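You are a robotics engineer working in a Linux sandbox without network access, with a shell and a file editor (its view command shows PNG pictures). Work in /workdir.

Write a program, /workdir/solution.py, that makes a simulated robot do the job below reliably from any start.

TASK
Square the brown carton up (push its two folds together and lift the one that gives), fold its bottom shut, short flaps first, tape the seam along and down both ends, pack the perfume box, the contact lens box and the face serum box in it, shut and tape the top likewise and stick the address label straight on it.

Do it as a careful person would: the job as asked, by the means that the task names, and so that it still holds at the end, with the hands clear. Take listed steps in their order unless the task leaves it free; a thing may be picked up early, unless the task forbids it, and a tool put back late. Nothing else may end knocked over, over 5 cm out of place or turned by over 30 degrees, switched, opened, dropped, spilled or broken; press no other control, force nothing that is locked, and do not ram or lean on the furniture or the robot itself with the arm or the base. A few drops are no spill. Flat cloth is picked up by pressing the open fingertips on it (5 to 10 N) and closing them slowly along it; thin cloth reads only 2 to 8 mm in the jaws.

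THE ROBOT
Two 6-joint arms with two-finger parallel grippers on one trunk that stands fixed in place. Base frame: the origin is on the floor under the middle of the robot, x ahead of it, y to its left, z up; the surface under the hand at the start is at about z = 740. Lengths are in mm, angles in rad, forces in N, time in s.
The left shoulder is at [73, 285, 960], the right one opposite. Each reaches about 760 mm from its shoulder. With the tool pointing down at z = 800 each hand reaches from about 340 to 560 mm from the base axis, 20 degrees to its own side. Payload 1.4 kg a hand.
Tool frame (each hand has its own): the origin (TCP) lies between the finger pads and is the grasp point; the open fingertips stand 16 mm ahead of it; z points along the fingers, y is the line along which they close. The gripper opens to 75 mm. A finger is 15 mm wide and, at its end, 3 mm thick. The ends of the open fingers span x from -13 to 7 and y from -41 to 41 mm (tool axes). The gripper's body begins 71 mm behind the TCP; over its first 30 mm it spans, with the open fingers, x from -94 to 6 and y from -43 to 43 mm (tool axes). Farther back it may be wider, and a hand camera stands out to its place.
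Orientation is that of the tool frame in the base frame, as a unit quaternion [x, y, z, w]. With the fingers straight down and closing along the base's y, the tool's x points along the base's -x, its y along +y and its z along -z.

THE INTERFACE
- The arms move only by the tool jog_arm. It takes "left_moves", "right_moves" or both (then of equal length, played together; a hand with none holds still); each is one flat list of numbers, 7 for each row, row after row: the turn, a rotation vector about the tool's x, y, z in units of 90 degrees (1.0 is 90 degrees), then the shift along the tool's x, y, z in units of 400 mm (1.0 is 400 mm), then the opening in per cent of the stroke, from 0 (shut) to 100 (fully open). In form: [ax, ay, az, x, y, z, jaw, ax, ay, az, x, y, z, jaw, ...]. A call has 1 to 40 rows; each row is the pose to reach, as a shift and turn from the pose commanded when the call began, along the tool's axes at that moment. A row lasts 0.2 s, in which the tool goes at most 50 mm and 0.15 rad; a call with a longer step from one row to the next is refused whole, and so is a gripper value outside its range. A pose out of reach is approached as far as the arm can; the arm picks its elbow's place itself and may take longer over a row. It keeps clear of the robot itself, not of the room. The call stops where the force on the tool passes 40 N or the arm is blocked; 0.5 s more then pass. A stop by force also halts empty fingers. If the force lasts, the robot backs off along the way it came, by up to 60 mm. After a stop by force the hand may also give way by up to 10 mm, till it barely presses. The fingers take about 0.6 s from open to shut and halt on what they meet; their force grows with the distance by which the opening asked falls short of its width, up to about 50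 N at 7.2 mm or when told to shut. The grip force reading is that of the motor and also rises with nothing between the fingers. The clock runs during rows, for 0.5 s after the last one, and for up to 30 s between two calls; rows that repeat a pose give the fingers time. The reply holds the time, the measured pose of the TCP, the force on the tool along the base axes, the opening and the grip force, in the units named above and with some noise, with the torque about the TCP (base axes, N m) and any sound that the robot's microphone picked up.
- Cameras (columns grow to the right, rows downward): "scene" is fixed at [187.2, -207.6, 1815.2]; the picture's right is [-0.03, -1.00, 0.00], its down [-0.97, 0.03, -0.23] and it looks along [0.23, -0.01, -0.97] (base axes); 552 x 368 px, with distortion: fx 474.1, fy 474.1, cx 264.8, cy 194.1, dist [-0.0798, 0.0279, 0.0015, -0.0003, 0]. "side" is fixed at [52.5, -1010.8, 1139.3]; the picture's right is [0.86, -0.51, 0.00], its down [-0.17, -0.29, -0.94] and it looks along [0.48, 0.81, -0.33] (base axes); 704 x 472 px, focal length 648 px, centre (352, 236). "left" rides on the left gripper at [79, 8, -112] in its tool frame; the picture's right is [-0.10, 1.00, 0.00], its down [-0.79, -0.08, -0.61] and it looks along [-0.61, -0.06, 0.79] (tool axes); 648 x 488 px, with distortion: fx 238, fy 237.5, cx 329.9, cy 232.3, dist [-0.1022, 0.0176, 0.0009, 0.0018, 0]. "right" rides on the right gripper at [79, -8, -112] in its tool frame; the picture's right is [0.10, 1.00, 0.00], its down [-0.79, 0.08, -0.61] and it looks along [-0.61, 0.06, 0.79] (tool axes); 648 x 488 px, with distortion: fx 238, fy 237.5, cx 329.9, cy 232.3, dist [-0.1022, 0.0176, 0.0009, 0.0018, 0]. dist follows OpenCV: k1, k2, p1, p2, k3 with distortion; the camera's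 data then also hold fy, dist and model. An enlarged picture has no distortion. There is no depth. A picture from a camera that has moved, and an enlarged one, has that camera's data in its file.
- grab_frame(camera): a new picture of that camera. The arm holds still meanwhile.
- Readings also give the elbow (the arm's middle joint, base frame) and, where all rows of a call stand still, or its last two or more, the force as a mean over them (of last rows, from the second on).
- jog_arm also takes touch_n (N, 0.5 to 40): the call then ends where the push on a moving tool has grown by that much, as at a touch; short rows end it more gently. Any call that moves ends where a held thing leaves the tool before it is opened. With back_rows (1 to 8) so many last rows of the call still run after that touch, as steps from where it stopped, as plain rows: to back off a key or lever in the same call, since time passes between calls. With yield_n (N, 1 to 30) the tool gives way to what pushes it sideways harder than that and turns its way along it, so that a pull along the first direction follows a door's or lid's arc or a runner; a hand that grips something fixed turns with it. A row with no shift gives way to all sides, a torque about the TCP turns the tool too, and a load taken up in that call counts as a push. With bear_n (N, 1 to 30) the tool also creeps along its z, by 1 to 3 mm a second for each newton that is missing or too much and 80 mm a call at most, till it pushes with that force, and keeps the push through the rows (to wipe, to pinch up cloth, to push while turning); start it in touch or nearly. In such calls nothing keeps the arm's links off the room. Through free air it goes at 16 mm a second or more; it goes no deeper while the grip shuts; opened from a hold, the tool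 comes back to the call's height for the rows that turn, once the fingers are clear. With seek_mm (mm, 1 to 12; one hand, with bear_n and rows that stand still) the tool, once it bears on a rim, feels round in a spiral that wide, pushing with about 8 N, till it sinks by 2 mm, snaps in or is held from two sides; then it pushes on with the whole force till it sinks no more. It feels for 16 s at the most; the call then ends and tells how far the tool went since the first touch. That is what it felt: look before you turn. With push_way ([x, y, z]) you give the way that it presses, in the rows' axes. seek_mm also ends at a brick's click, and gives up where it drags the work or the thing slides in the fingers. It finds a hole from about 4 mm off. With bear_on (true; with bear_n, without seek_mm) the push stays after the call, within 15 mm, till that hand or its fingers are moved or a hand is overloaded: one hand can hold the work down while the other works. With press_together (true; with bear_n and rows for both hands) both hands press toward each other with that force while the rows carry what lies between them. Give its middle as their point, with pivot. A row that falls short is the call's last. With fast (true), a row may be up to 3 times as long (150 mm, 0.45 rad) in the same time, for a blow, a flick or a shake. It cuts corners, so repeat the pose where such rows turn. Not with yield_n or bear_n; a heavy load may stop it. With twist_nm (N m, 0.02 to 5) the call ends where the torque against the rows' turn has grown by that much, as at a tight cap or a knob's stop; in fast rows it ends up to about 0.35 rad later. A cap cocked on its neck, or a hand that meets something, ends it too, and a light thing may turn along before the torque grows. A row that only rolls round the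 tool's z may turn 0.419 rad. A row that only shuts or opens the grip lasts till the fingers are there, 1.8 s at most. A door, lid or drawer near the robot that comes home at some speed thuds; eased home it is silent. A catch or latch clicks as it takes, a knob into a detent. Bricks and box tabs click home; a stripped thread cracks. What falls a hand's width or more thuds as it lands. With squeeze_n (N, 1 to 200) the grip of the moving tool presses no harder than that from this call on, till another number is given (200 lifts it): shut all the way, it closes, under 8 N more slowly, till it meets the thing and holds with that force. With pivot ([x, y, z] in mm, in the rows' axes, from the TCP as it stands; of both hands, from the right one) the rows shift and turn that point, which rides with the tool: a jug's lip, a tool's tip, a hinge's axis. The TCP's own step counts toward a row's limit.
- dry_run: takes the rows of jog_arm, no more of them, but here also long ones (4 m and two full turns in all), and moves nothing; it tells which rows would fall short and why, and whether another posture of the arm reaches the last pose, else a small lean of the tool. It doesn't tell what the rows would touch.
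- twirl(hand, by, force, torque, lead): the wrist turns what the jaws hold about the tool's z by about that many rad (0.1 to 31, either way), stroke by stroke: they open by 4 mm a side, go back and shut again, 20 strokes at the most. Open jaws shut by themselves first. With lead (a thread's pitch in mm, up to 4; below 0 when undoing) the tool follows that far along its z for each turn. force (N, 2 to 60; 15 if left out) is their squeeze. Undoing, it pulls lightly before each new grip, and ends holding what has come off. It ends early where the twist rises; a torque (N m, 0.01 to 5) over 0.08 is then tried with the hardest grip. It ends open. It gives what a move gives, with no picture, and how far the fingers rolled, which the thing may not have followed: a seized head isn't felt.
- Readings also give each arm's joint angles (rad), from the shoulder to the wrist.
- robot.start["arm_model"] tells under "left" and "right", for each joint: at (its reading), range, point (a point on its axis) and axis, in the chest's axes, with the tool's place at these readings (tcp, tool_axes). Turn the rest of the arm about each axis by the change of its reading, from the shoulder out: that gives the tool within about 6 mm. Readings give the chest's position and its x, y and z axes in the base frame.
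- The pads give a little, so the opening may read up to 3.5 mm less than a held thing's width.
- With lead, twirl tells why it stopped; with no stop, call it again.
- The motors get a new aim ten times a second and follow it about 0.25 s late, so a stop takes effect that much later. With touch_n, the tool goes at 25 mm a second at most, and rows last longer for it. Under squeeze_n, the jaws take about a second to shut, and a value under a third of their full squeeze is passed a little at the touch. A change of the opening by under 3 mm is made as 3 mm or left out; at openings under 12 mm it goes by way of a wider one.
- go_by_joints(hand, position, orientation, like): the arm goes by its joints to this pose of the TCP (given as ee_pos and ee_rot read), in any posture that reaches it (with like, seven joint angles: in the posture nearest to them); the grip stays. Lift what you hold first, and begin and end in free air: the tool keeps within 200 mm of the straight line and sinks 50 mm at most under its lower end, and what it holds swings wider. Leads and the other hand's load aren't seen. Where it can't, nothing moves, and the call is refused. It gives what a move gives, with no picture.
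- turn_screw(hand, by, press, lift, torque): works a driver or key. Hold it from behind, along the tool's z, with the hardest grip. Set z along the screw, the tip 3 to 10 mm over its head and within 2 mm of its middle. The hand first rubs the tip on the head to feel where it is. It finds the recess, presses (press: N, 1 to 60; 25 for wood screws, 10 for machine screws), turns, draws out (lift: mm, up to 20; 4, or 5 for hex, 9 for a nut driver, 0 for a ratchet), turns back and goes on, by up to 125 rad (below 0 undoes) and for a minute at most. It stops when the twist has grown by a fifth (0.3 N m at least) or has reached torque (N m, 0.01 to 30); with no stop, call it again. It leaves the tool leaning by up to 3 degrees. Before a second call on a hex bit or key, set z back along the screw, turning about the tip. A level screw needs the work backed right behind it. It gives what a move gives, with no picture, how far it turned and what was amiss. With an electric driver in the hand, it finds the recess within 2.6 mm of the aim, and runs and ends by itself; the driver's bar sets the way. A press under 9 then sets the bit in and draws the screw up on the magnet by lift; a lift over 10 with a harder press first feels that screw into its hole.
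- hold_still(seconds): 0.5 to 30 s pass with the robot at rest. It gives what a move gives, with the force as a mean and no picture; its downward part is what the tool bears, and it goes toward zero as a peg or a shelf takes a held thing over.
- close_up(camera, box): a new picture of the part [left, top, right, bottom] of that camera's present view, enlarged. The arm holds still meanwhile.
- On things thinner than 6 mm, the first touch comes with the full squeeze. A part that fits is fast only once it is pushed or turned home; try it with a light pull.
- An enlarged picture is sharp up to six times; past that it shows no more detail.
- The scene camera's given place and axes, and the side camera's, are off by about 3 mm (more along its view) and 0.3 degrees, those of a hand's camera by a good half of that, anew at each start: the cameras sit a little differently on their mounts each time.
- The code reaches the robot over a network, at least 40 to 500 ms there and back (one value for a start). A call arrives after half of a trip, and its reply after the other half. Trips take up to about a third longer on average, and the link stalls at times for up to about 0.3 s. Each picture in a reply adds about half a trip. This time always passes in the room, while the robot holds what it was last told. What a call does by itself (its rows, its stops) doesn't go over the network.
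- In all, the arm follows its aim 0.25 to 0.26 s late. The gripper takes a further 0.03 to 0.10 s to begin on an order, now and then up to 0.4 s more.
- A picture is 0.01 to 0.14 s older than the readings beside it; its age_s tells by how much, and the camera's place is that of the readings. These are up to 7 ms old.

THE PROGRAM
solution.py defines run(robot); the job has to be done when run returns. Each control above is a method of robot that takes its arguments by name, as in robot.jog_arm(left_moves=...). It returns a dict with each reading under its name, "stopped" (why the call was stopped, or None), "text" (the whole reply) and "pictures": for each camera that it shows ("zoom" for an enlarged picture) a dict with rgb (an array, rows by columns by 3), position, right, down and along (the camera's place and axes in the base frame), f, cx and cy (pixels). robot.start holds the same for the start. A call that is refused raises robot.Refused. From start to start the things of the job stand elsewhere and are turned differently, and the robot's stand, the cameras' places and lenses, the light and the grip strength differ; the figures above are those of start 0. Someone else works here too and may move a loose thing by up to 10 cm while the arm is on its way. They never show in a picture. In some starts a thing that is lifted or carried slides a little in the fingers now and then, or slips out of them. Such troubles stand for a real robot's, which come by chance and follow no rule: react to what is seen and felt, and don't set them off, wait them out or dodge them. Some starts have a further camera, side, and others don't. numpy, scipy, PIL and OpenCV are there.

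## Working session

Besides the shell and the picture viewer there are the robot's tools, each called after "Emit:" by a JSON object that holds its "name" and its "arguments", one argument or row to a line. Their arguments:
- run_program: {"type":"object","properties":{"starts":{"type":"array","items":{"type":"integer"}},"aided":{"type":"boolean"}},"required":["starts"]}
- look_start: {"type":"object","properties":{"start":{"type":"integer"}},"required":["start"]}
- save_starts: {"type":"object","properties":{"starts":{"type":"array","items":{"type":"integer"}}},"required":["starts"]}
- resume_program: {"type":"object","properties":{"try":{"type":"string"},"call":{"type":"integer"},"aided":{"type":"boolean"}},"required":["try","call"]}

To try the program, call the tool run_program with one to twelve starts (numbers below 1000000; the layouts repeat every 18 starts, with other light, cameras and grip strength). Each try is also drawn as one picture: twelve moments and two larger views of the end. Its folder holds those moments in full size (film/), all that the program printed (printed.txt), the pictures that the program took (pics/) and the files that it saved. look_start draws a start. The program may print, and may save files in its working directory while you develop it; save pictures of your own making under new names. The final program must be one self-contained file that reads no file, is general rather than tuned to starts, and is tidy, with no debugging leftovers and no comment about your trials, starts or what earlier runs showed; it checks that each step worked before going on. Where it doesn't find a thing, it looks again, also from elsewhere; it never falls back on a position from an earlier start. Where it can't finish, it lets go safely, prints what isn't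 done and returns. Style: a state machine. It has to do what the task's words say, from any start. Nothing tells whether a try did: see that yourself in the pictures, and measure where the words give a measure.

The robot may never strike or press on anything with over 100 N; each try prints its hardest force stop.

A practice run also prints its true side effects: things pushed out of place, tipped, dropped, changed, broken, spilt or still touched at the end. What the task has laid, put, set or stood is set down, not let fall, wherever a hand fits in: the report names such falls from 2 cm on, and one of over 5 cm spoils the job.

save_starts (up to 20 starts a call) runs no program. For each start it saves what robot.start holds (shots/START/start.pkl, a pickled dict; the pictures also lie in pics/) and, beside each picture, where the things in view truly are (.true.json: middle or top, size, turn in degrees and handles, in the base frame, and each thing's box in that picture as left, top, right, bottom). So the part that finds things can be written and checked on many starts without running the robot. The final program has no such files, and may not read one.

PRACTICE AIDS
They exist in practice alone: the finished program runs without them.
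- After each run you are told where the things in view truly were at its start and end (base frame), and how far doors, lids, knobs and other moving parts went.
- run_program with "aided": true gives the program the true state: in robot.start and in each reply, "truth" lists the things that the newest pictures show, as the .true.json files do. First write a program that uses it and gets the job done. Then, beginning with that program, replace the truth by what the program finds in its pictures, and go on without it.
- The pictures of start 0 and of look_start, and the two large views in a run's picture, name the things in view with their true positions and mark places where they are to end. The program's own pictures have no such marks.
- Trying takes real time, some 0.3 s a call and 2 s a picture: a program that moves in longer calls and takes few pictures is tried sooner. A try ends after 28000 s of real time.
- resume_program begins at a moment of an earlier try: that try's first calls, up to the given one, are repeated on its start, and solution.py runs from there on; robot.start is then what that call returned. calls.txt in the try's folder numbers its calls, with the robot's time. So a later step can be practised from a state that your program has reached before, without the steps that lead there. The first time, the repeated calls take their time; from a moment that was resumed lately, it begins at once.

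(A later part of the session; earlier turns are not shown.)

```bash
cd /workdir; cat dev/rig.py dev/gone/x_turn.py dev/gone/x_pack.py dev/gone/x_flip.py dev/fake.py dev/lab.py v.py
```

```text
import pickle, time, os, glob
np.set_printoptions(precision=1,suppress=True,linewidth=200)
import sys,types
_m=types.ModuleType("sol");sys.modules["sol"]=_m
for _c in(View,Carton): setattr(_m,_c.__name__,_c);_c.__module__="sol"
_log=open('log.txt','w')
def log(*a): print(*a,file=_log,flush=True)
def note(*a): log('  .',*[np.round(x,1) if isinstance(x,(float,np.floating)) else x for x in a])
class Spy:
    """counts calls, keeps the truth, logs unusual reply text"""
    def __init__(s,r): s.r=r;s.n=0;s.start=r.start;s.truth=r.start.get('truth',[]);s.Refused=r.Refused;s.t=0
    def __getattr__(s,k):
        def f(**kw):
            s.n+=1
            r=getattr(s.r,k)(**kw)
            if r.get('truth'): s.truth=r['truth']
            s.t=r.get('time',s.t)
            if k in('jog_arm','hold_still'): s.last={k:v for k,v in r.items() if k not in('pictures','truth')}
            if k in('jog_arm','hold_still','go_by_joints'):
                for l in r['text'].split('\n'):
                    if l.strip() and not l.startswith(('stops so far','left_','right_','time','chest','left joints','right joints')): log(f'   TEXT[{s.n}]',l[:230])
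            return r
        return f
_k=[0]
def keep(view,name):
    _k[0]+=1
    im=(view.rgb if hasattr(view,'rgb') else view)[:,:,::-1].copy();cv2.putText(im,name,(5,22),0,.7,(0,255,255),2)
    cv2.imwrite(f'v{_k[0]:03d}_{name}.png',im)
class Rig:
    def __init__(s,robot,resume=None):
        s.r=Spy(robot)
        if resume:
            d=pickle.load(open(glob.glob(f'/workdir/runs/{resume[0]}_*/{resume[1]}.ck')[0],'rb'))
            s.a=Arms.__new__(Arms);s.a.__dict__.update(d['a']);s.a.robot=s.r;s.a.heard=''
            s.e=Eyes.__new__(Eyes);s.e.__dict__.update(d['e']);s.e.robot=s.r;s.e.arms=s.a
            s.r.n,s.m=d['n'],d['m']
        else:
            s.a=Arms(s.r);s.e=Eyes(s.r,s.a);s.m={}
            if 'side' in robot.start['pictures']: s.m['side']=View(robot.start['pictures']['side'])
    def ck(s,name):
        s.a.rest()
        cut=lambda o:{k:v for k,v in o.__dict__.items() if k not in('robot','arms')}
        pickle.dump(dict(a=cut(s.a),e=cut(s.e),n=s.r.n,m=s.m),open(name+'.ck','wb'));print('CK',name,s.r.n);log('CK',name,s.r.n)
    def show(s,tag,hs=HANDS,F=None):
        for h in hs:
            M=s.a.at(h);C=s.a.aim(h);R=np.eye(3) if F is None else F[:3,:3]
            p=apply(M,TIP) if F is None else apply(inv(F)@M,TIP)
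            log(f"{tag} t={s.r.t} {h[0]} tip",p,'dp',(M[:3,3]-C[:3,3])@R,'dr',rotvec(M[:3,:3]@C[:3,:3].T)@R/DEG,'F',s.a.force(h)@R,'gap',s.a.gap(h))
    def joints(s,tag,h):
        a=s.a;q=solve(h,a.raw(h))[0];T,p,ax=chain(h,q);J=np.vstack([np.cross(ax,T[:3,3]-p).T/1000,ax.T])
        tau=J.T@np.r_[a.reading[h+'_wrist_force'],a.reading[h+'_torque']]
        log(tag,h[0],'dq',(q-solve(h,a.sent[h])[0])/DEG,'tau',np.round(tau*100).astype(int))
    def zoom(s,cam,at,r,name=None):
        if cam in HANDS:
            v=s.e.lens[cam];T=s.a.at(cam)@s.e.mount[cam]
        else:
            v=s.m['side'] if cam=='side' else s.e.lens[cam];T=v.T
        c=v.project(np.array(at,float),T);k=r*v.f[0]/np.linalg.norm(T[:3,3]-at);w,h=v.size
        b=[max(0,c[0]-k*1.5),max(0,c[1]-k),min(w,c[0]+k*1.5),min(h,c[1]+k)]
        if b[2]-b[0]<8 or b[3]-b[1]<8: b=[0,0,w,h]
        p=s.r.close_up(camera=cam,box=[int(x) for x in b])['pictures']['zoom']
        if name: keep(p['rgb'],name)
        return p
    def pic(s,cam,name=None):
        v=s.e.look(cam)
        if name: keep(v,name)
        return v
    def things(s): return {t['name'].replace('brown carton','c'):t for t in s.r.truth}
    def angles(s,tag='',cam='scene'):
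        if cam: s.r.grab_frame(camera=cam)
        T=s.things();c=T.get('c',{})
        log(tag,'carton',c.get('centre'),c.get('yaw'),c.get('tilt'),' '.join(sorted(f"{''.join(w[0] for w in k.split()[1:3])}={t['now']:.0f}" for k,t in T.items() if 'now' in t)))
        return T
    def setup(s):
        a,e=s.a,s.e
        boxes=[block(500,0,0,(700,1600,80))]
        for h in HANDS:
            try: a.travel(h,PARK[h],boxes)
            except Trouble as x: log(x);a.travel(OTHER[h],PARK[OTHER[h]],boxes);a.travel(h,PARK[h],boxes)
        v=e.look('scene');C=guess_flat(v);s.m['scene']=v
        C,sh=fit_flat(e.zoom(apply(C,(75,0,10)),190),C);log('flat',C[:3,3],sh)
        s.m['C']=C;s.m['things']=s.angles('',None);mid=apply(C,(75,0,10))
        for h in HANDS:
            sights=[]
            for T in e.viewpoints(h,mid,boxes):
                a.travel(h,T,boxes);v=e.look(h)
                seen,share,N=fit_camera(v,C)
                if share>0.3: sights.append((v.raw,seen,N));e.calibrate(h,sights)
            log(h,len(sights),e.calibrate(h,sights),a.fix[h][:6]/DEG,a.fix[h][6:])
            a.travel(h,PARK[h],boxes)
    def boxes(s,skip=()):
        out=[]
        for k,t in s.m['things'].items():
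            if k in skip or 'size' not in t or 'centre' not in t or k=='c': continue
            out.append((pose(rot(Z,t['yaw']*DEG),t['centre']),np.array(t['size'])/2+0.5))
        if 'red tape gun' not in s.m['things'] and 'gun' not in skip: out.append(block(456,-495,22*DEG,(307,125,58)))
        return out
    def carton(s,tag=None,cams=('scene','side'),expect=None):
        """true carton state from the aid"""
        T={}
        for c in cams: s.r.grab_frame(camera=c);T.update(s.things())
        s.seen=T
        K=s.m['K'].copy() if 'K' in s.m else Carton(np.eye(4))
        N=('front','right','back','left')
        th=[T[k]['now'] for k in('c left wall','c right wall') if k in T]+[180-T[k]['now'] for k in('c back wall',) if k in T]
        if th: K.skew=np.mean(th)*DEG
        names=['c']+[f'c {n} wall' for n in N[1:]];miss=[]
        for end,w in((BOTTOM,'bottom'),(LID,'top')):
            for i,n in enumerate(N):
                k=f'c {n} {w} flap';names.append(k)
                if k in T: K.flaps[end][i]=T[k]['now']*DEG
                else: miss.append(n[0]+w[0])
        P=[(b[0][:3,3],T[k]['centre']) for b,k in zip(K.copy(np.eye(4)).panels(),names) if k in T]
        A,B=(np.array(x,float) for x in zip(*P));R=Rot.align_vectors(B-B.mean(0),A-A.mean(0))[0].as_matrix()
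        K.T=pose(R,B.mean(0)-R@A.mean(0));err=np.abs(apply(K.T,A)-B).max();s.m['K']=K
        if tag is not None: log(f'{tag} t={s.r.t} at',K.T[:3,3],'x',np.round(R[:,0]*100).astype(int),'y',np.round(R[:,1]*100).astype(int),f'skew {K.skew/DEG:.0f} B',np.round(K.flaps[BOTTOM]/DEG).astype(int),'L',np.round(K.flaps[LID]/DEG).astype(int),f'e{err:.0f}',' '.join(miss))
        return K
    def sample(s,tag,hands=()):
        """scene zoom + truth for the perception data set"""
        K=s.carton(tag);lens=s.e.lens['scene'];p=K.middle+30*Z;m=lens.project(p);half=190*lens.f[0]/np.linalg.norm(lens.T[:3,3]-p)*vec(1.3,1)
        pics={'scene':s.r.close_up(camera='scene',box=[int(v) for v in np.r_[np.maximum(m-half,0),np.minimum(m+half,lens.size)]])['pictures']['zoom']}
        for h in hands: pics[h]=s.r.grab_frame(camera=h)['pictures'][h]
        _k[0]+=1;keep(pics['scene']['rgb'],tag)
        pickle.dump(dict(pics=pics,K=(K.T,K.skew,K.flaps),white=s.e.white,tools={h:(s.a.at(h),s.a.gap(h),s.a.load[h]) for h in HANDS},mount=s.e.mount),open(f's{_k[0]:03d}_{tag}.pkl','wb'))
        return K
    def see(s,K,tag,spread=(15,15,6,0,10,10,10,10)):
        S=s.e.sight(K.middle+30*Z);N,top=fit_carton(S,K,spread);keep(drawn(S.view,N,S),tag);s.m['K']=N
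        T=s.things();log(f'{tag} t={s.r.t}',describe(N),round(S.agreement(N),2),' TRUE',' '.join(sorted(f"{''.join(w[0] for w in k.split()[1:3])}={t['now']:.0f}" for k,t in T.items() if 'now' in t and ('top' in k)==(N.upper==LID))))
        return N
def describe(K): return f"{K.middle[0]:.1f} {K.middle[1]:.1f} {K.middle[2]:.0f} yaw {K.yaw:.1f} skew {K.skew/DEG:.0f} {np.round(K.flaps[K.upper]/DEG).astype(int)}"
def drawn(v,K,S=None):
    im=v.rgb.copy();T,half=(np.array(a) for a in zip(*K.panels()))
    clear,w=S.rims(T,half);pts=np.einsum("pij,pcj->pci", T[:, :3, :3], RIM * half[:, None]) + T[:, None, :3, 3]
    for p,c,k in zip(v.project(pts)[:,::2].reshape(-1,2),clear[:,::2].ravel(),w[:,::2].ravel()):
        if k>0: cv2.circle(im,(int(p[0]+.5),int(p[1]+.5)),1,(0,255,0) if c>.4 else (255,0,0),-1)
    return im
def put_gun(g,G,boxes):
    a=g.a;h=RIGHT;H=g.m['H'];T=G@H;w=(apply(inv(H),(30,0,26)),4*Z)
    a.travel(h,a.exerting(h,shifted(T,50*Z),w),boxes,keep=15);a.move(h,a.exerting(h,shifted(T,6*Z),w),speed=60);g.show('above',[h]);a.move(h,T,speed=20);g.show('down',[h])
    a.grip(h,50);a.load[h]=None;a.move(h,shifted(T,70*Z),speed=60)
def sides(K):
    left=K.T[:3,0]*np.sign(K.T[1,0]);return np.cross(left,Z),left
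TIP_CORNERS=np.array([(x,y,16) for x in(-8,5) for y in(-3,3)],float)
def touching(R,way): return TIP_CORNERS[np.argmax(TIP_CORNERS@R.T@way)]
def swing(g,K,x,y,boxes,f=7,hub=35,off=8,yaw1=0):
    a=g.a;far,left=sides(K);yaw0=np.arctan2(far[1],far[0])/DEG;far1=rot(Z,yaw1*DEG)[:,0]
    p0=K.T[:3,3]-hub*Z+off*far;high=TABLE+160;p1=vec(x,y,TABLE+HALF[1]+hub)+off*far1;up=vec(*p0[:2],high);p2=p1-35*far1+25*Z
    seq=[(p0,yaw0,0),(up,yaw0,0),(up,yaw0,0),(up,yaw0,0),(vec(*(p0+p2)[:2]/2,high),(yaw0+yaw1)/2,.5),(vec(*p2[:2],high),yaw1,1),(p2,yaw1,1),(p1,yaw1,1)];end=len(seq)-1
    def at(h,o,n,gap=0):
        lean,w0,w1,spin=o;p,yaw,s=seq[n];fr,lf=rot(Z,yaw*DEG).T[:2];own=SIDE[h]*lf;way=w0+(w1-w0)*s
        if h==LEFT and n<3: way=spin=0
        d=own*np.cos(way*DEG)-fr*np.sin(way*DEG)
        R=frame(-Z*np.cos(lean*DEG)-d*np.sin(lean*DEG),np.cross(Z,d)*SIDE[h])@rot(Z,spin*DEG*SIDE[h])
        if h==LEFT and n==2: R=rot(lf,-25*DEG)@R
        return placed(R,p+own*(HALF[0]+gap),touching(R,-own+(1e-3*R[:,0] if h==LEFT else 0)))
    ch={};drum=lambda n:[block(*seq[n][0][:2],seq[n][1]*DEG,(280,2*HALF[0],300))]
    for h in HANDS:
        steps=lambda o:[(at(h,o,0,22),boxes+K.panels(),[])]+[(at(h,o,n),boxes,drum(n)) for n in range(end+1)]+[(at(h,o,end,22),boxes,[])]
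        slant=lambda o:[at(h,o,n)[:3,0]@rot(Z,seq[n][1]*DEG)[:,1] for n in(3,end)]
        opts=[o for o in choices((48,42,55),(20,30,45),(30,20,45),(0,20)) if abs(sum(np.sign(slant(o))))==2 and min(np.abs(slant(o)))>.2]
        ch[h],v=best(a,h,opts,steps,0,9);log('swing',h,ch[h],v,slant(ch[h]))
    for h in HANDS:
        a.grip(h,0,squeeze_n=200);a.travel(h,at(h,ch[h],0,22),boxes+K.panels(),keep=12)
    def aims(ns,f,gap=0): return {h:[a.exerting(h,at(h,ch[h],n,gap),(TIP,-f*SIDE[h]*rot(Z,seq[n][1]*DEG)[:,1]+(.5*Z if 0<n<end else 0))) for n in ns] for h in HANDS}
    def tell(tag):
        N=g.carton(tag);log('    ',[np.round(apply(inv(N.T),apply(a.at(h),(-1.5,0,16)))) for h in HANDS],[a.felt(h,TIP) for h in HANDS]);return N
    a.follow(aims([0],0),40);a.follow(aims([0],f),30);tell('squeezed')
    a.follow(aims([1],f),150);tell('lifted');a.follow(aims([2],f),60,.3);tell('tipped');a.follow(aims([3],f),60,.3);a.rest(1);tell('hung');g.pic('side','hung')
    a.follow(aims([4,5],f),80,.4);tell('carried')
    a.follow(aims([6,7],f),50);tell('down')
    a.follow(aims([end],0),40);a.follow(aims([end],0,22),50)
    N=K.copy(standing(x,y,yaw1,1,-1));N.T[2,3]=TABLE+52.2
    return g.carton('free',expect=N)
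def clamped(h,p,yaw,lean,way,gap=0,roll=0):
    fr,lf=rot(Z,yaw*DEG).T[:2];own=SIDE[h]*lf;d=own*np.cos(way*DEG)-fr*np.sin(way*DEG)
    R=rot(lf,roll*DEG)@frame(-Z*np.cos(lean*DEG)-d*np.sin(lean*DEG),np.cross(Z,d)*SIDE[h])
    return placed(R,p+own*(HALF[0]+gap),touching(R,-own+1e-3*R[:,0]))
def carry(g,K,x,y,yaw1,boxes,f=7,hub=28,lift=25):
    a=g.a;far,left=sides(K);yaw0=np.arctan2(far[1],far[0])/DEG
    p0=K.T[:3,3]+hub*Z;p1=vec(x,y,p0[2])
    seq=[(p0,yaw0)]+[(p0+(p1-p0)*s+lift*Z,yaw0+(yaw1-yaw0)*s) for s in(0,.5,1)]+[(p1,yaw1)];end=len(seq)-1
    moved=lambda n:K.copy(shifted(turned(K.T,Z,(seq[n][1]-yaw0)*DEG+1e-9,p0),seq[n][0]-p0))
    ch={}
    for h in HANDS:
        def steps(o):
            out=[(clamped(h,*seq[n],*o,22),boxes+moved(n).panels(),[]) for n in(0,end)]
            for n in range(end+1):
                T=clamped(h,*seq[n],*o);out+=[(T,boxes,moved(n).panels()),(a.exerting(h,T,(TIP,-f*SIDE[h]*rot(Z,seq[n][1]*DEG)[:,1])),[],[])]
            return out
        ch[h],v=best(a,h,choices((48,42,55,62),(15,0,30,45,-15)),steps,0,9);log('carry',h,ch[h],v)
    for h in HANDS:
        a.grip(h,0,squeeze_n=200);a.travel(h,clamped(h,*seq[0],*ch[h],22),boxes+K.panels(),keep=12)
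    def aims(ns,f,gap=0): return {h:[a.exerting(h,clamped(h,*seq[n],*ch[h],gap),(TIP,-f*SIDE[h]*rot(Z,seq[n][1]*DEG)[:,1]+(.5*Z if 0<n<end else 0))) for n in ns] for h in HANDS}
    a.follow(aims([0],0),40);a.follow(aims([0],f),30);a.follow(aims([1],f),100);a.follow(aims([2,3],f),80,.4);g.carton('carried')
    a.follow(aims([4],f),40);a.follow(aims([end],0),40);a.follow(aims([end],0,22),50)
    return g.carton('set down',expect=moved(end))
GOODS={'face serum box':(92,34,34),'contact lens box':(96,44,26),'perfume box':(88,46,36)}
FLOOR=TABLE+2*BOARD
def over(axis,p,pitch,roll=0):
    """tool over p, camera toward axis, its top leaning away from the camera by pitch"""
    across=np.cross(Z,axis);return pose(rot(axis,roll*DEG)@rot(across,-pitch*DEG)@frame(-Z,axis),p)
def pick(g,B,size,boxes,off=30):
    a=g.a;h=LEFT;z=TABLE+max(size[2]-4,22)
    def at(o,up=0):
        pitch,sx,roll=o;axis=sx*B[:3,0];return over(axis,vec(*B[:2,3],z+up)+off*axis,pitch,roll)
    o,v=best(a,h,choices((20,10,0,-10),(1,-1),(0,)),lambda o:[(at(o,u),boxes,[]) for u in(0,70)],size[1]+22,8);log('pick',o,v)
    a.grip(h,size[1]+22,squeeze_n=200);a.travel(h,at(o,70),boxes+[(B,np.array(size)/2)],keep=15);a.move(h,at(o),speed=70);a.settle({h:at(o)},1);a.grip(h,0,squeeze_n=8);g.show('picked',[h])
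    H=inv(at(o))@B;pts=np.array([(x,0,0) for x in np.linspace(-1,1,4)*(size[0]/2-18)])
    a.load[h]=np.column_stack([apply(H,pts),np.full(4,23)]);a.move(h,at(o,70),speed=80);log('weight',a.force(h))
    return z-TABLE,o[0]
def pack(g,K,names,things,off=30):
    a=g.a;h=LEFT;far,left=sides(K);P=[b for k,b in enumerate(K.panels()) if not 4<=k<8]
    def at(across,z,s=off+3): return over(-left,vec(*K.T[:2,3],z)+far*across-left*s,20,10+across*.38)
    top=TABLE+183+42
    for n,(name,across) in enumerate(zip(names,(12,-12,5))):
        size=GOODS[name];t=things[name];B=pose(rot(Z,t['yaw']*DEG),t['centre']);boxes=g.boxes(names[:n+1])
        z,pitch=pick(g,B,size,boxes+K.panels(),off)
        log('room',[(round(clearance(a.balls(h,at(across,u),size[1]+6),P)),round(a.solve(h,at(across,u))[1]/DEG)) for u in(top,880,820,FLOOR+z)])
        a.travel(h,at(across,top),boxes+K.panels(),keep=10);a.settle({h:at(across,top)},1)
        st=a.move(h,at(across,FLOOR+z+15),speed=70);g.pic('scene',f'in{n}');a.move(h,at(across,FLOOR+z),speed=30);g.show('set',[h]);log(st)
        a.grip(h,size[1]+9,squeeze_n=200);a.load[h]=None
        if n<2:
            e=(-16,20)[n];a.move(h,at(across,FLOOR+58),speed=60);a.grip(h,0);a.move(h,at(e,FLOOR+58),at(e,FLOOR+26),speed=50)
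            a.move(h,at(5,FLOOR+26),speed=30,jaws={h:30/.75});a.grip(h,56);g.show('swept',[h]);a.grip(h,48);across=5
        a.move(h,at(across,top),speed=100);a.travel(h,pose(down(0),(300,200,950)),boxes+K.panels(),keep=10)
        N=g.carton('packed');log('   ',[(k[:7],np.round(apply(inv(N.T),v['centre'])),round(v['yaw']-np.arctan2(left[1],left[0])/DEG+90)%180-90,v['tilt']) for k,v in getattr(g,'seen',{}).items() if k in names[:n+1]]);g.zoom('scene',K.T[:3,3],140,f'p{n}')
        K=N;far,left=sides(K)
    return K
def standing(x,y,yaw,up,xsign=-1):
    ux=rot(Z,yaw*DEG)@(xsign*Y);return pose(np.column_stack([ux,up*Z,np.cross(ux,up*Z)]),(x,y,TABLE+127))
def on_table(K,T,up=0):
    low=min((B[2,3]-np.abs(B[2,:3])@h) for B,h in K.copy(T).panels())
    return shifted(T,Z*(TABLE-low+up))
def pinch_(K,T,end,i,bend,sx,skewed=0,depth=22,off=0):
    """tool pose that holds a flap by its edge, the flap at angle bend"""
    crease,along,way,out=K.flap(end,i,bend*DEG)
    R=frame(-way,sx*along);R=R@rot(Y,skewed*DEG)
    return T@pose(R,crease+way*(FLAP-depth+16*0)+along*off)
def tumble(g,K,goal,end,boxes,hands=HANDS):
    a=g.a;i=2 if K.T[2,2]>0 else 0;k=4+(4 if end==LID else 0)+i
    crease=K.flap(end,i)[0];c0,c1=apply(K.T,crease),apply(goal,crease)
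    fwd=goal[:3,:3]@K.wall(i)[2];axis=np.cross(Z,fwd)
    def at(phi,c,s=1):
        R=rot(axis,(phi-90)*DEG)@goal[:3,:3];R0=rot(axis,-90*DEG)@goal[:3,:3]
        R=blend(pose(K.T[:3,:3]@R0.T,0),np.eye(4),s)[:3,:3]@R
        return pose(R,c-R@crease)
    top=c1-fwd*165;top[2]=TABLE+243
    seq=[(0,K.T)]+[(p,at(p,c0+(top-c0)*s,s)) for p,s in((12,.33),(26,.66),(55,1))]
    seq+=[(p,on_table(K,at(p,c1-fwd*d))) for p,d in((60,140),(70,90),(80,42),(90,0))]
    def steps(o):
        p0,p1,p2,sx,sk=o;out=[]
        for n,(phi,T) in enumerate(seq):
            b=phi-np.interp(n,(0,3,7),(p0,p1,p2));N=K.copy(T);N.flaps[end][i]=b*DEG;P=N.panels()
            out.append((pinch(K,T,end,i,b,sx,sk,depth=12),boxes,P[:k]+P[k+1:]))
        out.append((shifted(out[-1][0],-32*out[-1][0][:3,2]),)+out[-1][1:])
        first=pose(out[0][0][:3,:3],pinch(K,K.T,end,i,0,sx,sk,depth=5)[:3,3]);P=K.panels();P=P[:k]+P[k+1:]
        return [(shifted(first,-45*first[:3,2]+15*K.T[:3,1]*end),boxes,P),(first,boxes,P)]+out
    opts=sorted([(p0,p1,p2,sx,sk) for p0 in(20,30,40,50,60) for p1 in(55,65,75) for p2 in(55,65,75,85) for sx in(1,-1) for sk in(0,15,-15,30,-30,45,-45)],key=lambda o:o[0]-o[1]-o[2]+abs(o[4]))
    ch={h:best(a,h,opts,steps,50,12) for h in hands};log('tumble',ch)
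    h=max(hands,key=lambda h:ch[h][1]);o=ch[h][0];back,first,*way,away=[s[0] for s in steps(o)]
    a.grip(h,75);a.travel(h,back,boxes+K.panels(),keep=12,jaws={h:100});a.move(h,first,speed=60);g.pic('side','pre')
    a.move(h,way[0],speed=35,jaws={h:45});a.grip(h,0,squeeze_n=15);g.show('pinched',[h]);g.carton('pinched');g.pic('side','pinched')
    for k in(2,4,6,8):
        a.move(h,*way[k-2+(k==2):k],speed=70,spin=.4);g.show(str(k),[h]);N=g.carton(str(k));log('   off',apart(N.T,seq[k-1][1])[0],apart(N.T,seq[k-1][1])[1]/DEG);g.pic('side',str(k))
    a.grip(h,50,squeeze_n=200);a.move(h,away,speed=60)
    return g.carton('tumbled',expect=K.copy(goal))
#!/usr/bin/env python3
"""Runs solution.py against an ideal kinematic robot (no physics); pictures are blank."""
import sys,os,numpy as np,time
os.makedirs('/tmp/fake',exist_ok=True);os.chdir('/tmp/fake')
G={'__name__':'sol_'};exec(compile(open('/workdir/solution.py').read(),'solution.py','exec'),G)
G['STIFFNESS']*=1e3;G['HANDLE_GAP']=(-1,80)
Rot,pose,Rig,View=G['Rot'],G['pose'],G['Rig'],G['View']
class Fake:
    class Refused(Exception): pass
    start={}
    def bind(s,a): s.T={h:a.sent[h].copy() for h in('left','right')};s.gap={h:a.jaw[h]*.75 for h in s.T};s.t=0;s.trace=[]
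    def read(s):
        r={'stopped':None,'text':'heard: rip snap','time':round(s.t,1)}
        for h,T in s.T.items():
            r[h+'_ee_pos']=T[:3,3];r[h+'_ee_rot']=Rot.from_matrix(T[:3,:3]).as_quat();r[h+'_finger_gap']=s.gap[h];r[h+'_wrist_force']=[0,0,0];r[h+'_grasp_force']=0;r[h+'_torque']=[0,0,0]
        return r
    def jog_arm(s,**k):
        for h in s.T:
            if h+'_moves' in k:
                rows=np.reshape(k[h+'_moves'],(-1,7));T0=s.T[h];last=T0;assert len(rows)<=40
                for r in rows:
                    T=T0@pose(Rot.from_rotvec(r[:3]*np.pi/2).as_matrix(),r[3:6]*400);d,an=G['apart'](T,last);last=T
                    assert d<=50 and an<=.15,(d,an)
                s.T[h]=T;s.gap[h]=max(rows[-1,6]*.75,2 if k.get('squeeze_n',200)<200 else 0)
        s.t+=.2*len(rows)+.7
        return s.read()
    def dry_run(s,**k): return {'text':''}
    def hold_still(s,seconds): s.t+=seconds;return s.read()
F=Fake();init=Rig.__init__
def _init(s,robot,resume=None): init(s,robot,resume);F.bind(s.a);s.fake=True
Rig.__init__=_init
Rig.zoom=lambda *a,**k:None;Rig.pic=lambda *a,**k:None;Rig.angles=lambda *a,**k:{};Rig.things=lambda s:s.m['things'];Rig.ck=lambda *a:None;Rig.show=lambda *a,**k:None
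Rig.carton=lambda s,*a,expect=None,**k:(s.m.__setitem__('K',expect) if expect is not None else None) or s.m['K'].copy()
Rig.sample=lambda s,*a,**k:s.m['K']
Rig.see=lambda s,K,*a,**k:K
Rig.snap=lambda *a:None
G['Eyes'].look=lambda *a:None;G['fit_gun']=lambda v,g,*a:(g,1);G['fit_grip']=lambda v,g,*a:(g,1)
t=time.time()
try: G['run'](F)
finally: print(''.join(l for l in open('log.txt') if 'TEXT' not in l and not l.startswith('  .'))[-3000:]);print('cpu',round(time.time()-t,1),'sim',round(F.t))
"""offline: all modules, ideal arms"""
import os,sys,types,numpy as np
os.makedirs('/tmp/fake',exist_ok=True);_d=os.getcwd();os.chdir('/tmp/fake')
_src=open('/workdir/solution.py').read()
exec(compile(_src,'solution.py','exec'),globals());os.chdir(_d)
import pickle,json,glob
class _R: start=pickle.load(open('/workdir/shots/8/start.pkl','rb'))
a=Arms(_R())
def truth(i):
    T={}
    for f in glob.glob(f'/workdir/shots/{i}/pics/*.true.json'):
        for t in json.load(open(f))['things']: T[t['name']]=t
    return T
#!/usr/bin/env python3
# v.py [run] [cols] [width] [pattern]: montage of saved v*.png of a run + log
import sys,glob,cv2,numpy as np
runs=sorted(glob.glob('/workdir/runs/*'))
r=runs[-1] if len(sys.argv)<2 or sys.argv[1]=='-' else glob.glob(f'/workdir/runs/{sys.argv[1]}_*')[0]
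n=int(sys.argv[2]) if len(sys.argv)>2 else 3
w=int(sys.argv[3]) if len(sys.argv)>3 else 480
fs=sorted(glob.glob(r+'/v'+(sys.argv[4] if len(sys.argv)>4 else '')+'*.png'))
if not fs: cv2.imwrite('/tmp/a.png',np.zeros((8,8,3),np.uint8))
if fs:
    ims=[cv2.resize(cv2.imread(f),(w,w*2//3),interpolation=cv2.INTER_AREA) for f in fs]
    ims=[(255*(i/255.)**0.75).astype(np.uint8) for i in ims]
    ims+=[np.zeros_like(ims[0])]*(-len(ims)%n)
    cv2.imwrite('/tmp/a.png',np.vstack([np.hstack(ims[i:i+n]) for i in range(0,len(ims),n)]))
if len(sys.argv)<=4: print(r);print(open(r+'/log.txt').read())
```

```bash
cd /workdir; cat dev/sight.py; grep -n "^def \|^class \|^    def \|^[A-Z_, ]* = " dev/cam.py; ls runs | tr '\n' ' '
```

```text
# ---------------------------------------------------------------- finding the opened carton's shape in a picture

CORNERS = np.array(list(product((-1, 1), repeat=3)), float)
RIM, RIM_WAY = edge_points([(-1, -1, 0), (1, -1, 0), (1, 1, 0), (-1, 1, 0), (-1, -1, 0)], 2 / 14.5)


def covered(view, balls):
    """The pixels that balls cover."""
    mask = np.zeros(view.size[::-1], np.uint8)
    depths = (balls[:, :3] - view.T[:3, 3]) @ view.T[:3, 2]
    for px, radius, depth in zip(view.project(balls[:, :3]), balls[:, 3], depths):
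        cv2.circle(mask, tuple(int(v) for v in px), int((radius + 8) * view.f[0] / max(depth, 50)), 1, -1)
    return mask > 0


class Sight:
    """Tells how well a carton's shape explains an enlarged picture."""

    def __init__(self, view, hidden):
        self.view = view
        self.px_mm = view.f[0] / (view.T[2, 3] - TABLE - 100)
        off = np.linalg.norm(view.chroma - np.float32(BROWN_BOARD), axis=2) / np.linalg.norm(BROWN_BOARD)
        self.brown = np.where(hidden | (view.grey < 0.1), 0, np.clip((0.62 - off) * 6, -1, 1)).astype(np.float32)
        for colour in (PINK, BLUE, GREEN):
            self.brown[cv2.dilate(view.mask(colour).astype(np.uint8), np.ones((5, 5))) > 0] = 0
        logs = np.log(view.level + 0.08)
        dx, dy = (cv2.Sobel(logs, -1, *order) / 8 for order in ((1, 0), (0, 1)))
        self.slopes = cv2.GaussianBlur(np.dstack([(a * b).mean(2) for a, b in ((dx, dx), (dx, dy), (dy, dy))]), (0, 0), self.px_mm)
        self.open = (~hidden).astype(np.float32)

    def outline(self, T, half):
        """The pixels that the panels cover."""
        mask = np.zeros(self.brown.shape, np.uint8)
        corners = np.einsum("pij,pcj->pci", T[:, :3, :3], CORNERS * half[:, None]) + T[:, None, :3, 3]
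        for px in self.view.project(corners):
            cv2.fillConvexPoly(mask, cv2.convexHull((px * 16).astype(np.int32)), 1, shift=4)
        return mask

    def rims(self, T, half):
        """For points round each panel: how clear an edge the picture has there, and whether they are in view."""
        points = np.einsum("pij,pcj->pci", T[:, :3, :3], RIM * half[:, None]) + T[:, None, :3, 3]
        px = self.view.project(points)
        tangent = self.view.project(points + np.einsum("pij,cj->pci", T[:, :3, :3], RIM_WAY)) - px
        length = np.linalg.norm(tangent, axis=2) + 1e-6
        u, v = tangent[..., 1] / length, -tangent[..., 0] / length
        xx, xy, yy = np.moveaxis(self.view.at(self.slopes, px), 2, 0)
        across = np.sqrt(np.maximum(xx * u * u + 2 * xy * u * v + yy * v * v, 0)) * self.px_mm
        eye = np.einsum("pji,pj->pi", T[:, :3, :3], self.view.T[:3, 3] - T[:, :3, 3])
        local = np.einsum("qji,pcqj->pcqi", T[:, :3, :3], points[:, :, None] - T[:, :3, 3])
        share = local[..., 2] / (local[..., 2] - eye[:, 2] + 1e-9)
        hit = local[..., :2] + share[..., None] * (eye[:, :2] - local[..., :2])
        behind = (share > 1e-3) & (share < 1) & (np.abs(hit) < half[:, :2] + 1).all(3)
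        weight = ~behind.any(2) * self.view.at(self.open, px) * length / self.px_mm * (np.abs(RIM_WAY) @ half.T).T / 7
        return across / (across + 0.05), weight

    def score(self, K):
        T, half = (np.array(a) for a in zip(*K.panels()))
        area = float(cv2.sumElems(self.brown * self.outline(T, half))[0]) / self.px_mm ** 2
        clear, weight = self.rims(T[4:], half[4:])
        return area + 8 * ((clear - 0.4) * weight).sum()

    def agreement(self, K):
        """The share of the brown near the carton that its outline covers, less the share of that outline that isn't brown."""
        mask = self.outline(*(np.array(a) for a in zip(*K.panels())))
        size = int(24 * self.px_mm) | 1
        ring = cv2.dilate(mask, np.ones((size, size), np.uint8)) > mask
        rim = mask > cv2.erode(mask, np.ones((size, size), np.uint8))
        return (self.brown[rim].sum() - self.brown[ring].sum()) / (np.abs(self.brown[rim | ring]).sum() + 1)


def varied(K, x):
    """The carton shifted by x[0:2], turned by x[2], skewed by x[3], and with its upper flaps bent by x[4:8] (mm, degrees)."""
    N = K.copy(slid(K.T, vec(x[0], x[1], x[2] * DEG + 1e-9)))
    N.skew = K.skew + x[3] * DEG
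    N.flaps[K.upper] += np.asarray(x[4:]) * DEG
    return N.set_down() if abs(K.T[2, 1]) < 0.5 else N


def fit_carton(sight, K, spread):
    """The shape that explains the picture best, within about spread (as in varied) of K."""
    spread = np.array(spread, float)
    free = np.flatnonzero(spread)

    def value(x):
        return sight.score(varied(K, x)) - 60 * ((x[free] / spread[free]) ** 2).sum()

    def climb(x, steps, sizes):
        top = value(x)
        for size, count in sizes:
            for _ in range(8):
                before = top
                for step in steps:
                    wide = 1 if step[:3].any() else count
                    for trial in [x + n * size * step for n in range(-wide, wide + 1) if n]:
                        trial_value = value(trial)
                        if trial_value > top:
                            top, x = trial_value, trial
                if top - before < 5:
                    break
        return top, x

    single = list(np.eye(8)[free] * vec(1, 1, 0.6, 1, 1, 1, 1, 1))
    upright = (spread[4:] > 0) & (K.flaps[K.upper] < 60 * DEG)
    rims_kept = [np.r_[way[:2], 0, 0, upright * [K.T[:3, :3] @ K.wall(i)[2] @ way / (FLAP * DEG) for i in range(4)]]
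                 for way in (X, Y)]
    _, rough = climb(np.zeros(8), single[:3], ((16, 1), (6, 1), (3, 1)))
    starts = [rough + np.r_[8 * way[:2], np.zeros(6)] for way in (0 * X, K.far, -K.far, K.left, -K.left)]
    _, x = max((climb(x, (single + rims_kept)[::-1], ((3, 8), (2, 1))) for x in starts), key=lambda found: found[0])
    top, x = climb(x, single + rims_kept, ((2, 4), (1, 1), (0.5, 1)))
    return varied(K, x), top
5:BROWN, PINK, BLUE, GREEN = (0.21, 0.31, 0.15), (0.31, -0.12, 0.17), (-0.55, -0.37, 0.3), (-0.26, 0.15, 0.15)
6:BROWN_BOARD = (0.26, 0.38)
7:RED, AMBER = (0.95, 0.05, 0.4), (0.45, 0.9, 0.35)
10:class View:
13:    def __init__(self, data, T=None, white=None):
27:    def table_white(self):
38:    def mask(self, colour):
41:    def project(self, points, T=None):
42:        T = self.T if T is None else T
53:    def rays(self, pixels):
54:        K = np.array([[self.f[0], 0, self.c[0]], [0, self.f[1], self.c[1]], [0, 0, 1]])
59:    def on_level(self, pixels, z):
63:    def inside(self, px, margin=0):
66:    def at(self, image, px):
70:    def sample(self, image, points):
73:    def tint(self, colour):
79:def grid(origin, du, dv, nu, nv):
84:class Plan:
87:    def __init__(self, view, z, step=2.0, low=(120, -850), high=(800, 520)):
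93:    def of(self, image):
96:    def patches(self, mask, least, close=5):
105:    def match(self, parts, yaws):
125:def oblong(x0, x1, y0, y1):
129:def disc(x, y, radius):
134:def rectangle(points):
140:def edge_points(corners, step=5.0):
151:def find_edges(view, T, image, points, along, outward, reach, least):
168:def own_hand(view, gap):
181:def nudged(T, x):
185:def fit_edges(view, edges, image, place, size, reaches, least=0.2):
207:def slid(C, x):
212:def box_edges(middle, half, eye, step=4.0):
224:def ring_edges(middle, radius):
230:def joined_edges(*parts):
002_start3 003_start2 004_start7 005_start7 006_start7 007_start7 008_start7 009_start11 010_start15 010_start3 011_start3 012_start8 013_start8 014_start8 015_start8 016_start8 017_start8 018_start8 019_start8 020_start8 021_start8 022_start8 023_start8 024_start8 025_start8 026_start8 027_start8 028_start8 029_start8 030_start8 031_start8 032_start8 033_start8 034_start8 035_start8 036_start8 037_start8 038_start8 039_start8 040_start8 041_start8 042_start8 043_start8 044_start8 045_start8 046_start8 047_start8 048_start8 049_start8 050_start8 051_start8 052_start8 053_start8 054_start8 055_start18 055_start19 055_start20 055_start21 055_start22 055_start23 056_start8 057_start8 058_start8 059_start8 060_start8 061_start8 062_start8 063_start8 064_start8 065_start8 066_start8 067_start8 068_start8 069_start8 
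```

```bash
cd /workdir; ls runs/016_start8 runs/018_start8; sed -n 84,124p dev/cam.py
```

```text
runs/016_start8:
calls.txt
e.ck
film
film.png
log.txt
pics
printed.txt
solution.py
v001_a.png
v002_b.png
v003_c.png

runs/018_start8:
calls.txt
f.ck
film
film.png
g.ck
log.txt
pics
printed.txt
solution.py
v001_150.png
v002_mid.png
v003_S.png
class Plan:
    """The table seen from above at some height, made from one picture."""

    def __init__(self, view, z, step=2.0, low=(120, -850), high=(800, 520)):
        self.view, self.step, self.origin = view, step, vec(low[0], low[1], z)
        points = grid(self.origin, step * X, step * Y, int((high[0] - low[0]) / step), int((high[1] - low[1]) / step))
        self.px = view.project(points)
        self.seen = view.inside(self.px, 1)

    def of(self, image):
        return self.view.at(image.astype(np.float32), self.px)

    def patches(self, mask, least, close=5):
        """The points of each patch of at least so many square mm, the largest first."""
        m = (self.of(mask) > 0.5).astype(np.uint8)
        m = cv2.morphologyEx(m, cv2.MORPH_OPEN, np.ones((2, 2), np.uint8), anchor=(0, 0))
        m = cv2.morphologyEx(m, cv2.MORPH_CLOSE, np.ones((close, close), np.uint8))
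        _, labels, stats, _ = cv2.connectedComponentsWithStats(m)
        order = [i for i in np.argsort(-stats[:, 4]) if i and stats[i, 4] * self.step ** 2 >= least]
        return [np.argwhere(labels == i)[:, ::-1] * self.step + self.origin[:2] for i in order]

    def match(self, parts, yaws):
        """The best place for a pattern of parts: (mask, corners in the pattern's frame, weight).

        Returns the pattern's pose on the table and the weighted shares of the parts that their masks cover.
        """
        images = [self.of(mask) for mask, _, _ in parts]
        reach = int(max(np.abs(corners).max() for _, corners, _ in parts) * 1.42 / self.step) + 1
        top, found = -np.inf, None
        for yaw in yaws:
            R, total = rot(Z, yaw + 1e-9), 0
            for image, (_, corners, weight) in zip(images, parts):
                kernel = np.zeros((2 * reach + 1,) * 2, np.float32)
                cv2.fillPoly(kernel, [((corners @ R[:2, :2].T / self.step + reach) * 16).astype(np.int32)], 1, shift=4)
                total = total + cv2.filter2D(image, -1, kernel * (weight / kernel.sum()), borderType=cv2.BORDER_CONSTANT)
            row, column = np.unravel_index(total.argmax(), total.shape)
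            if total[row, column] > top:
                top, found = total[row, column], pose(R, (*self.origin[:2] + self.step * vec(column, row), TABLE))
        return found, top
```

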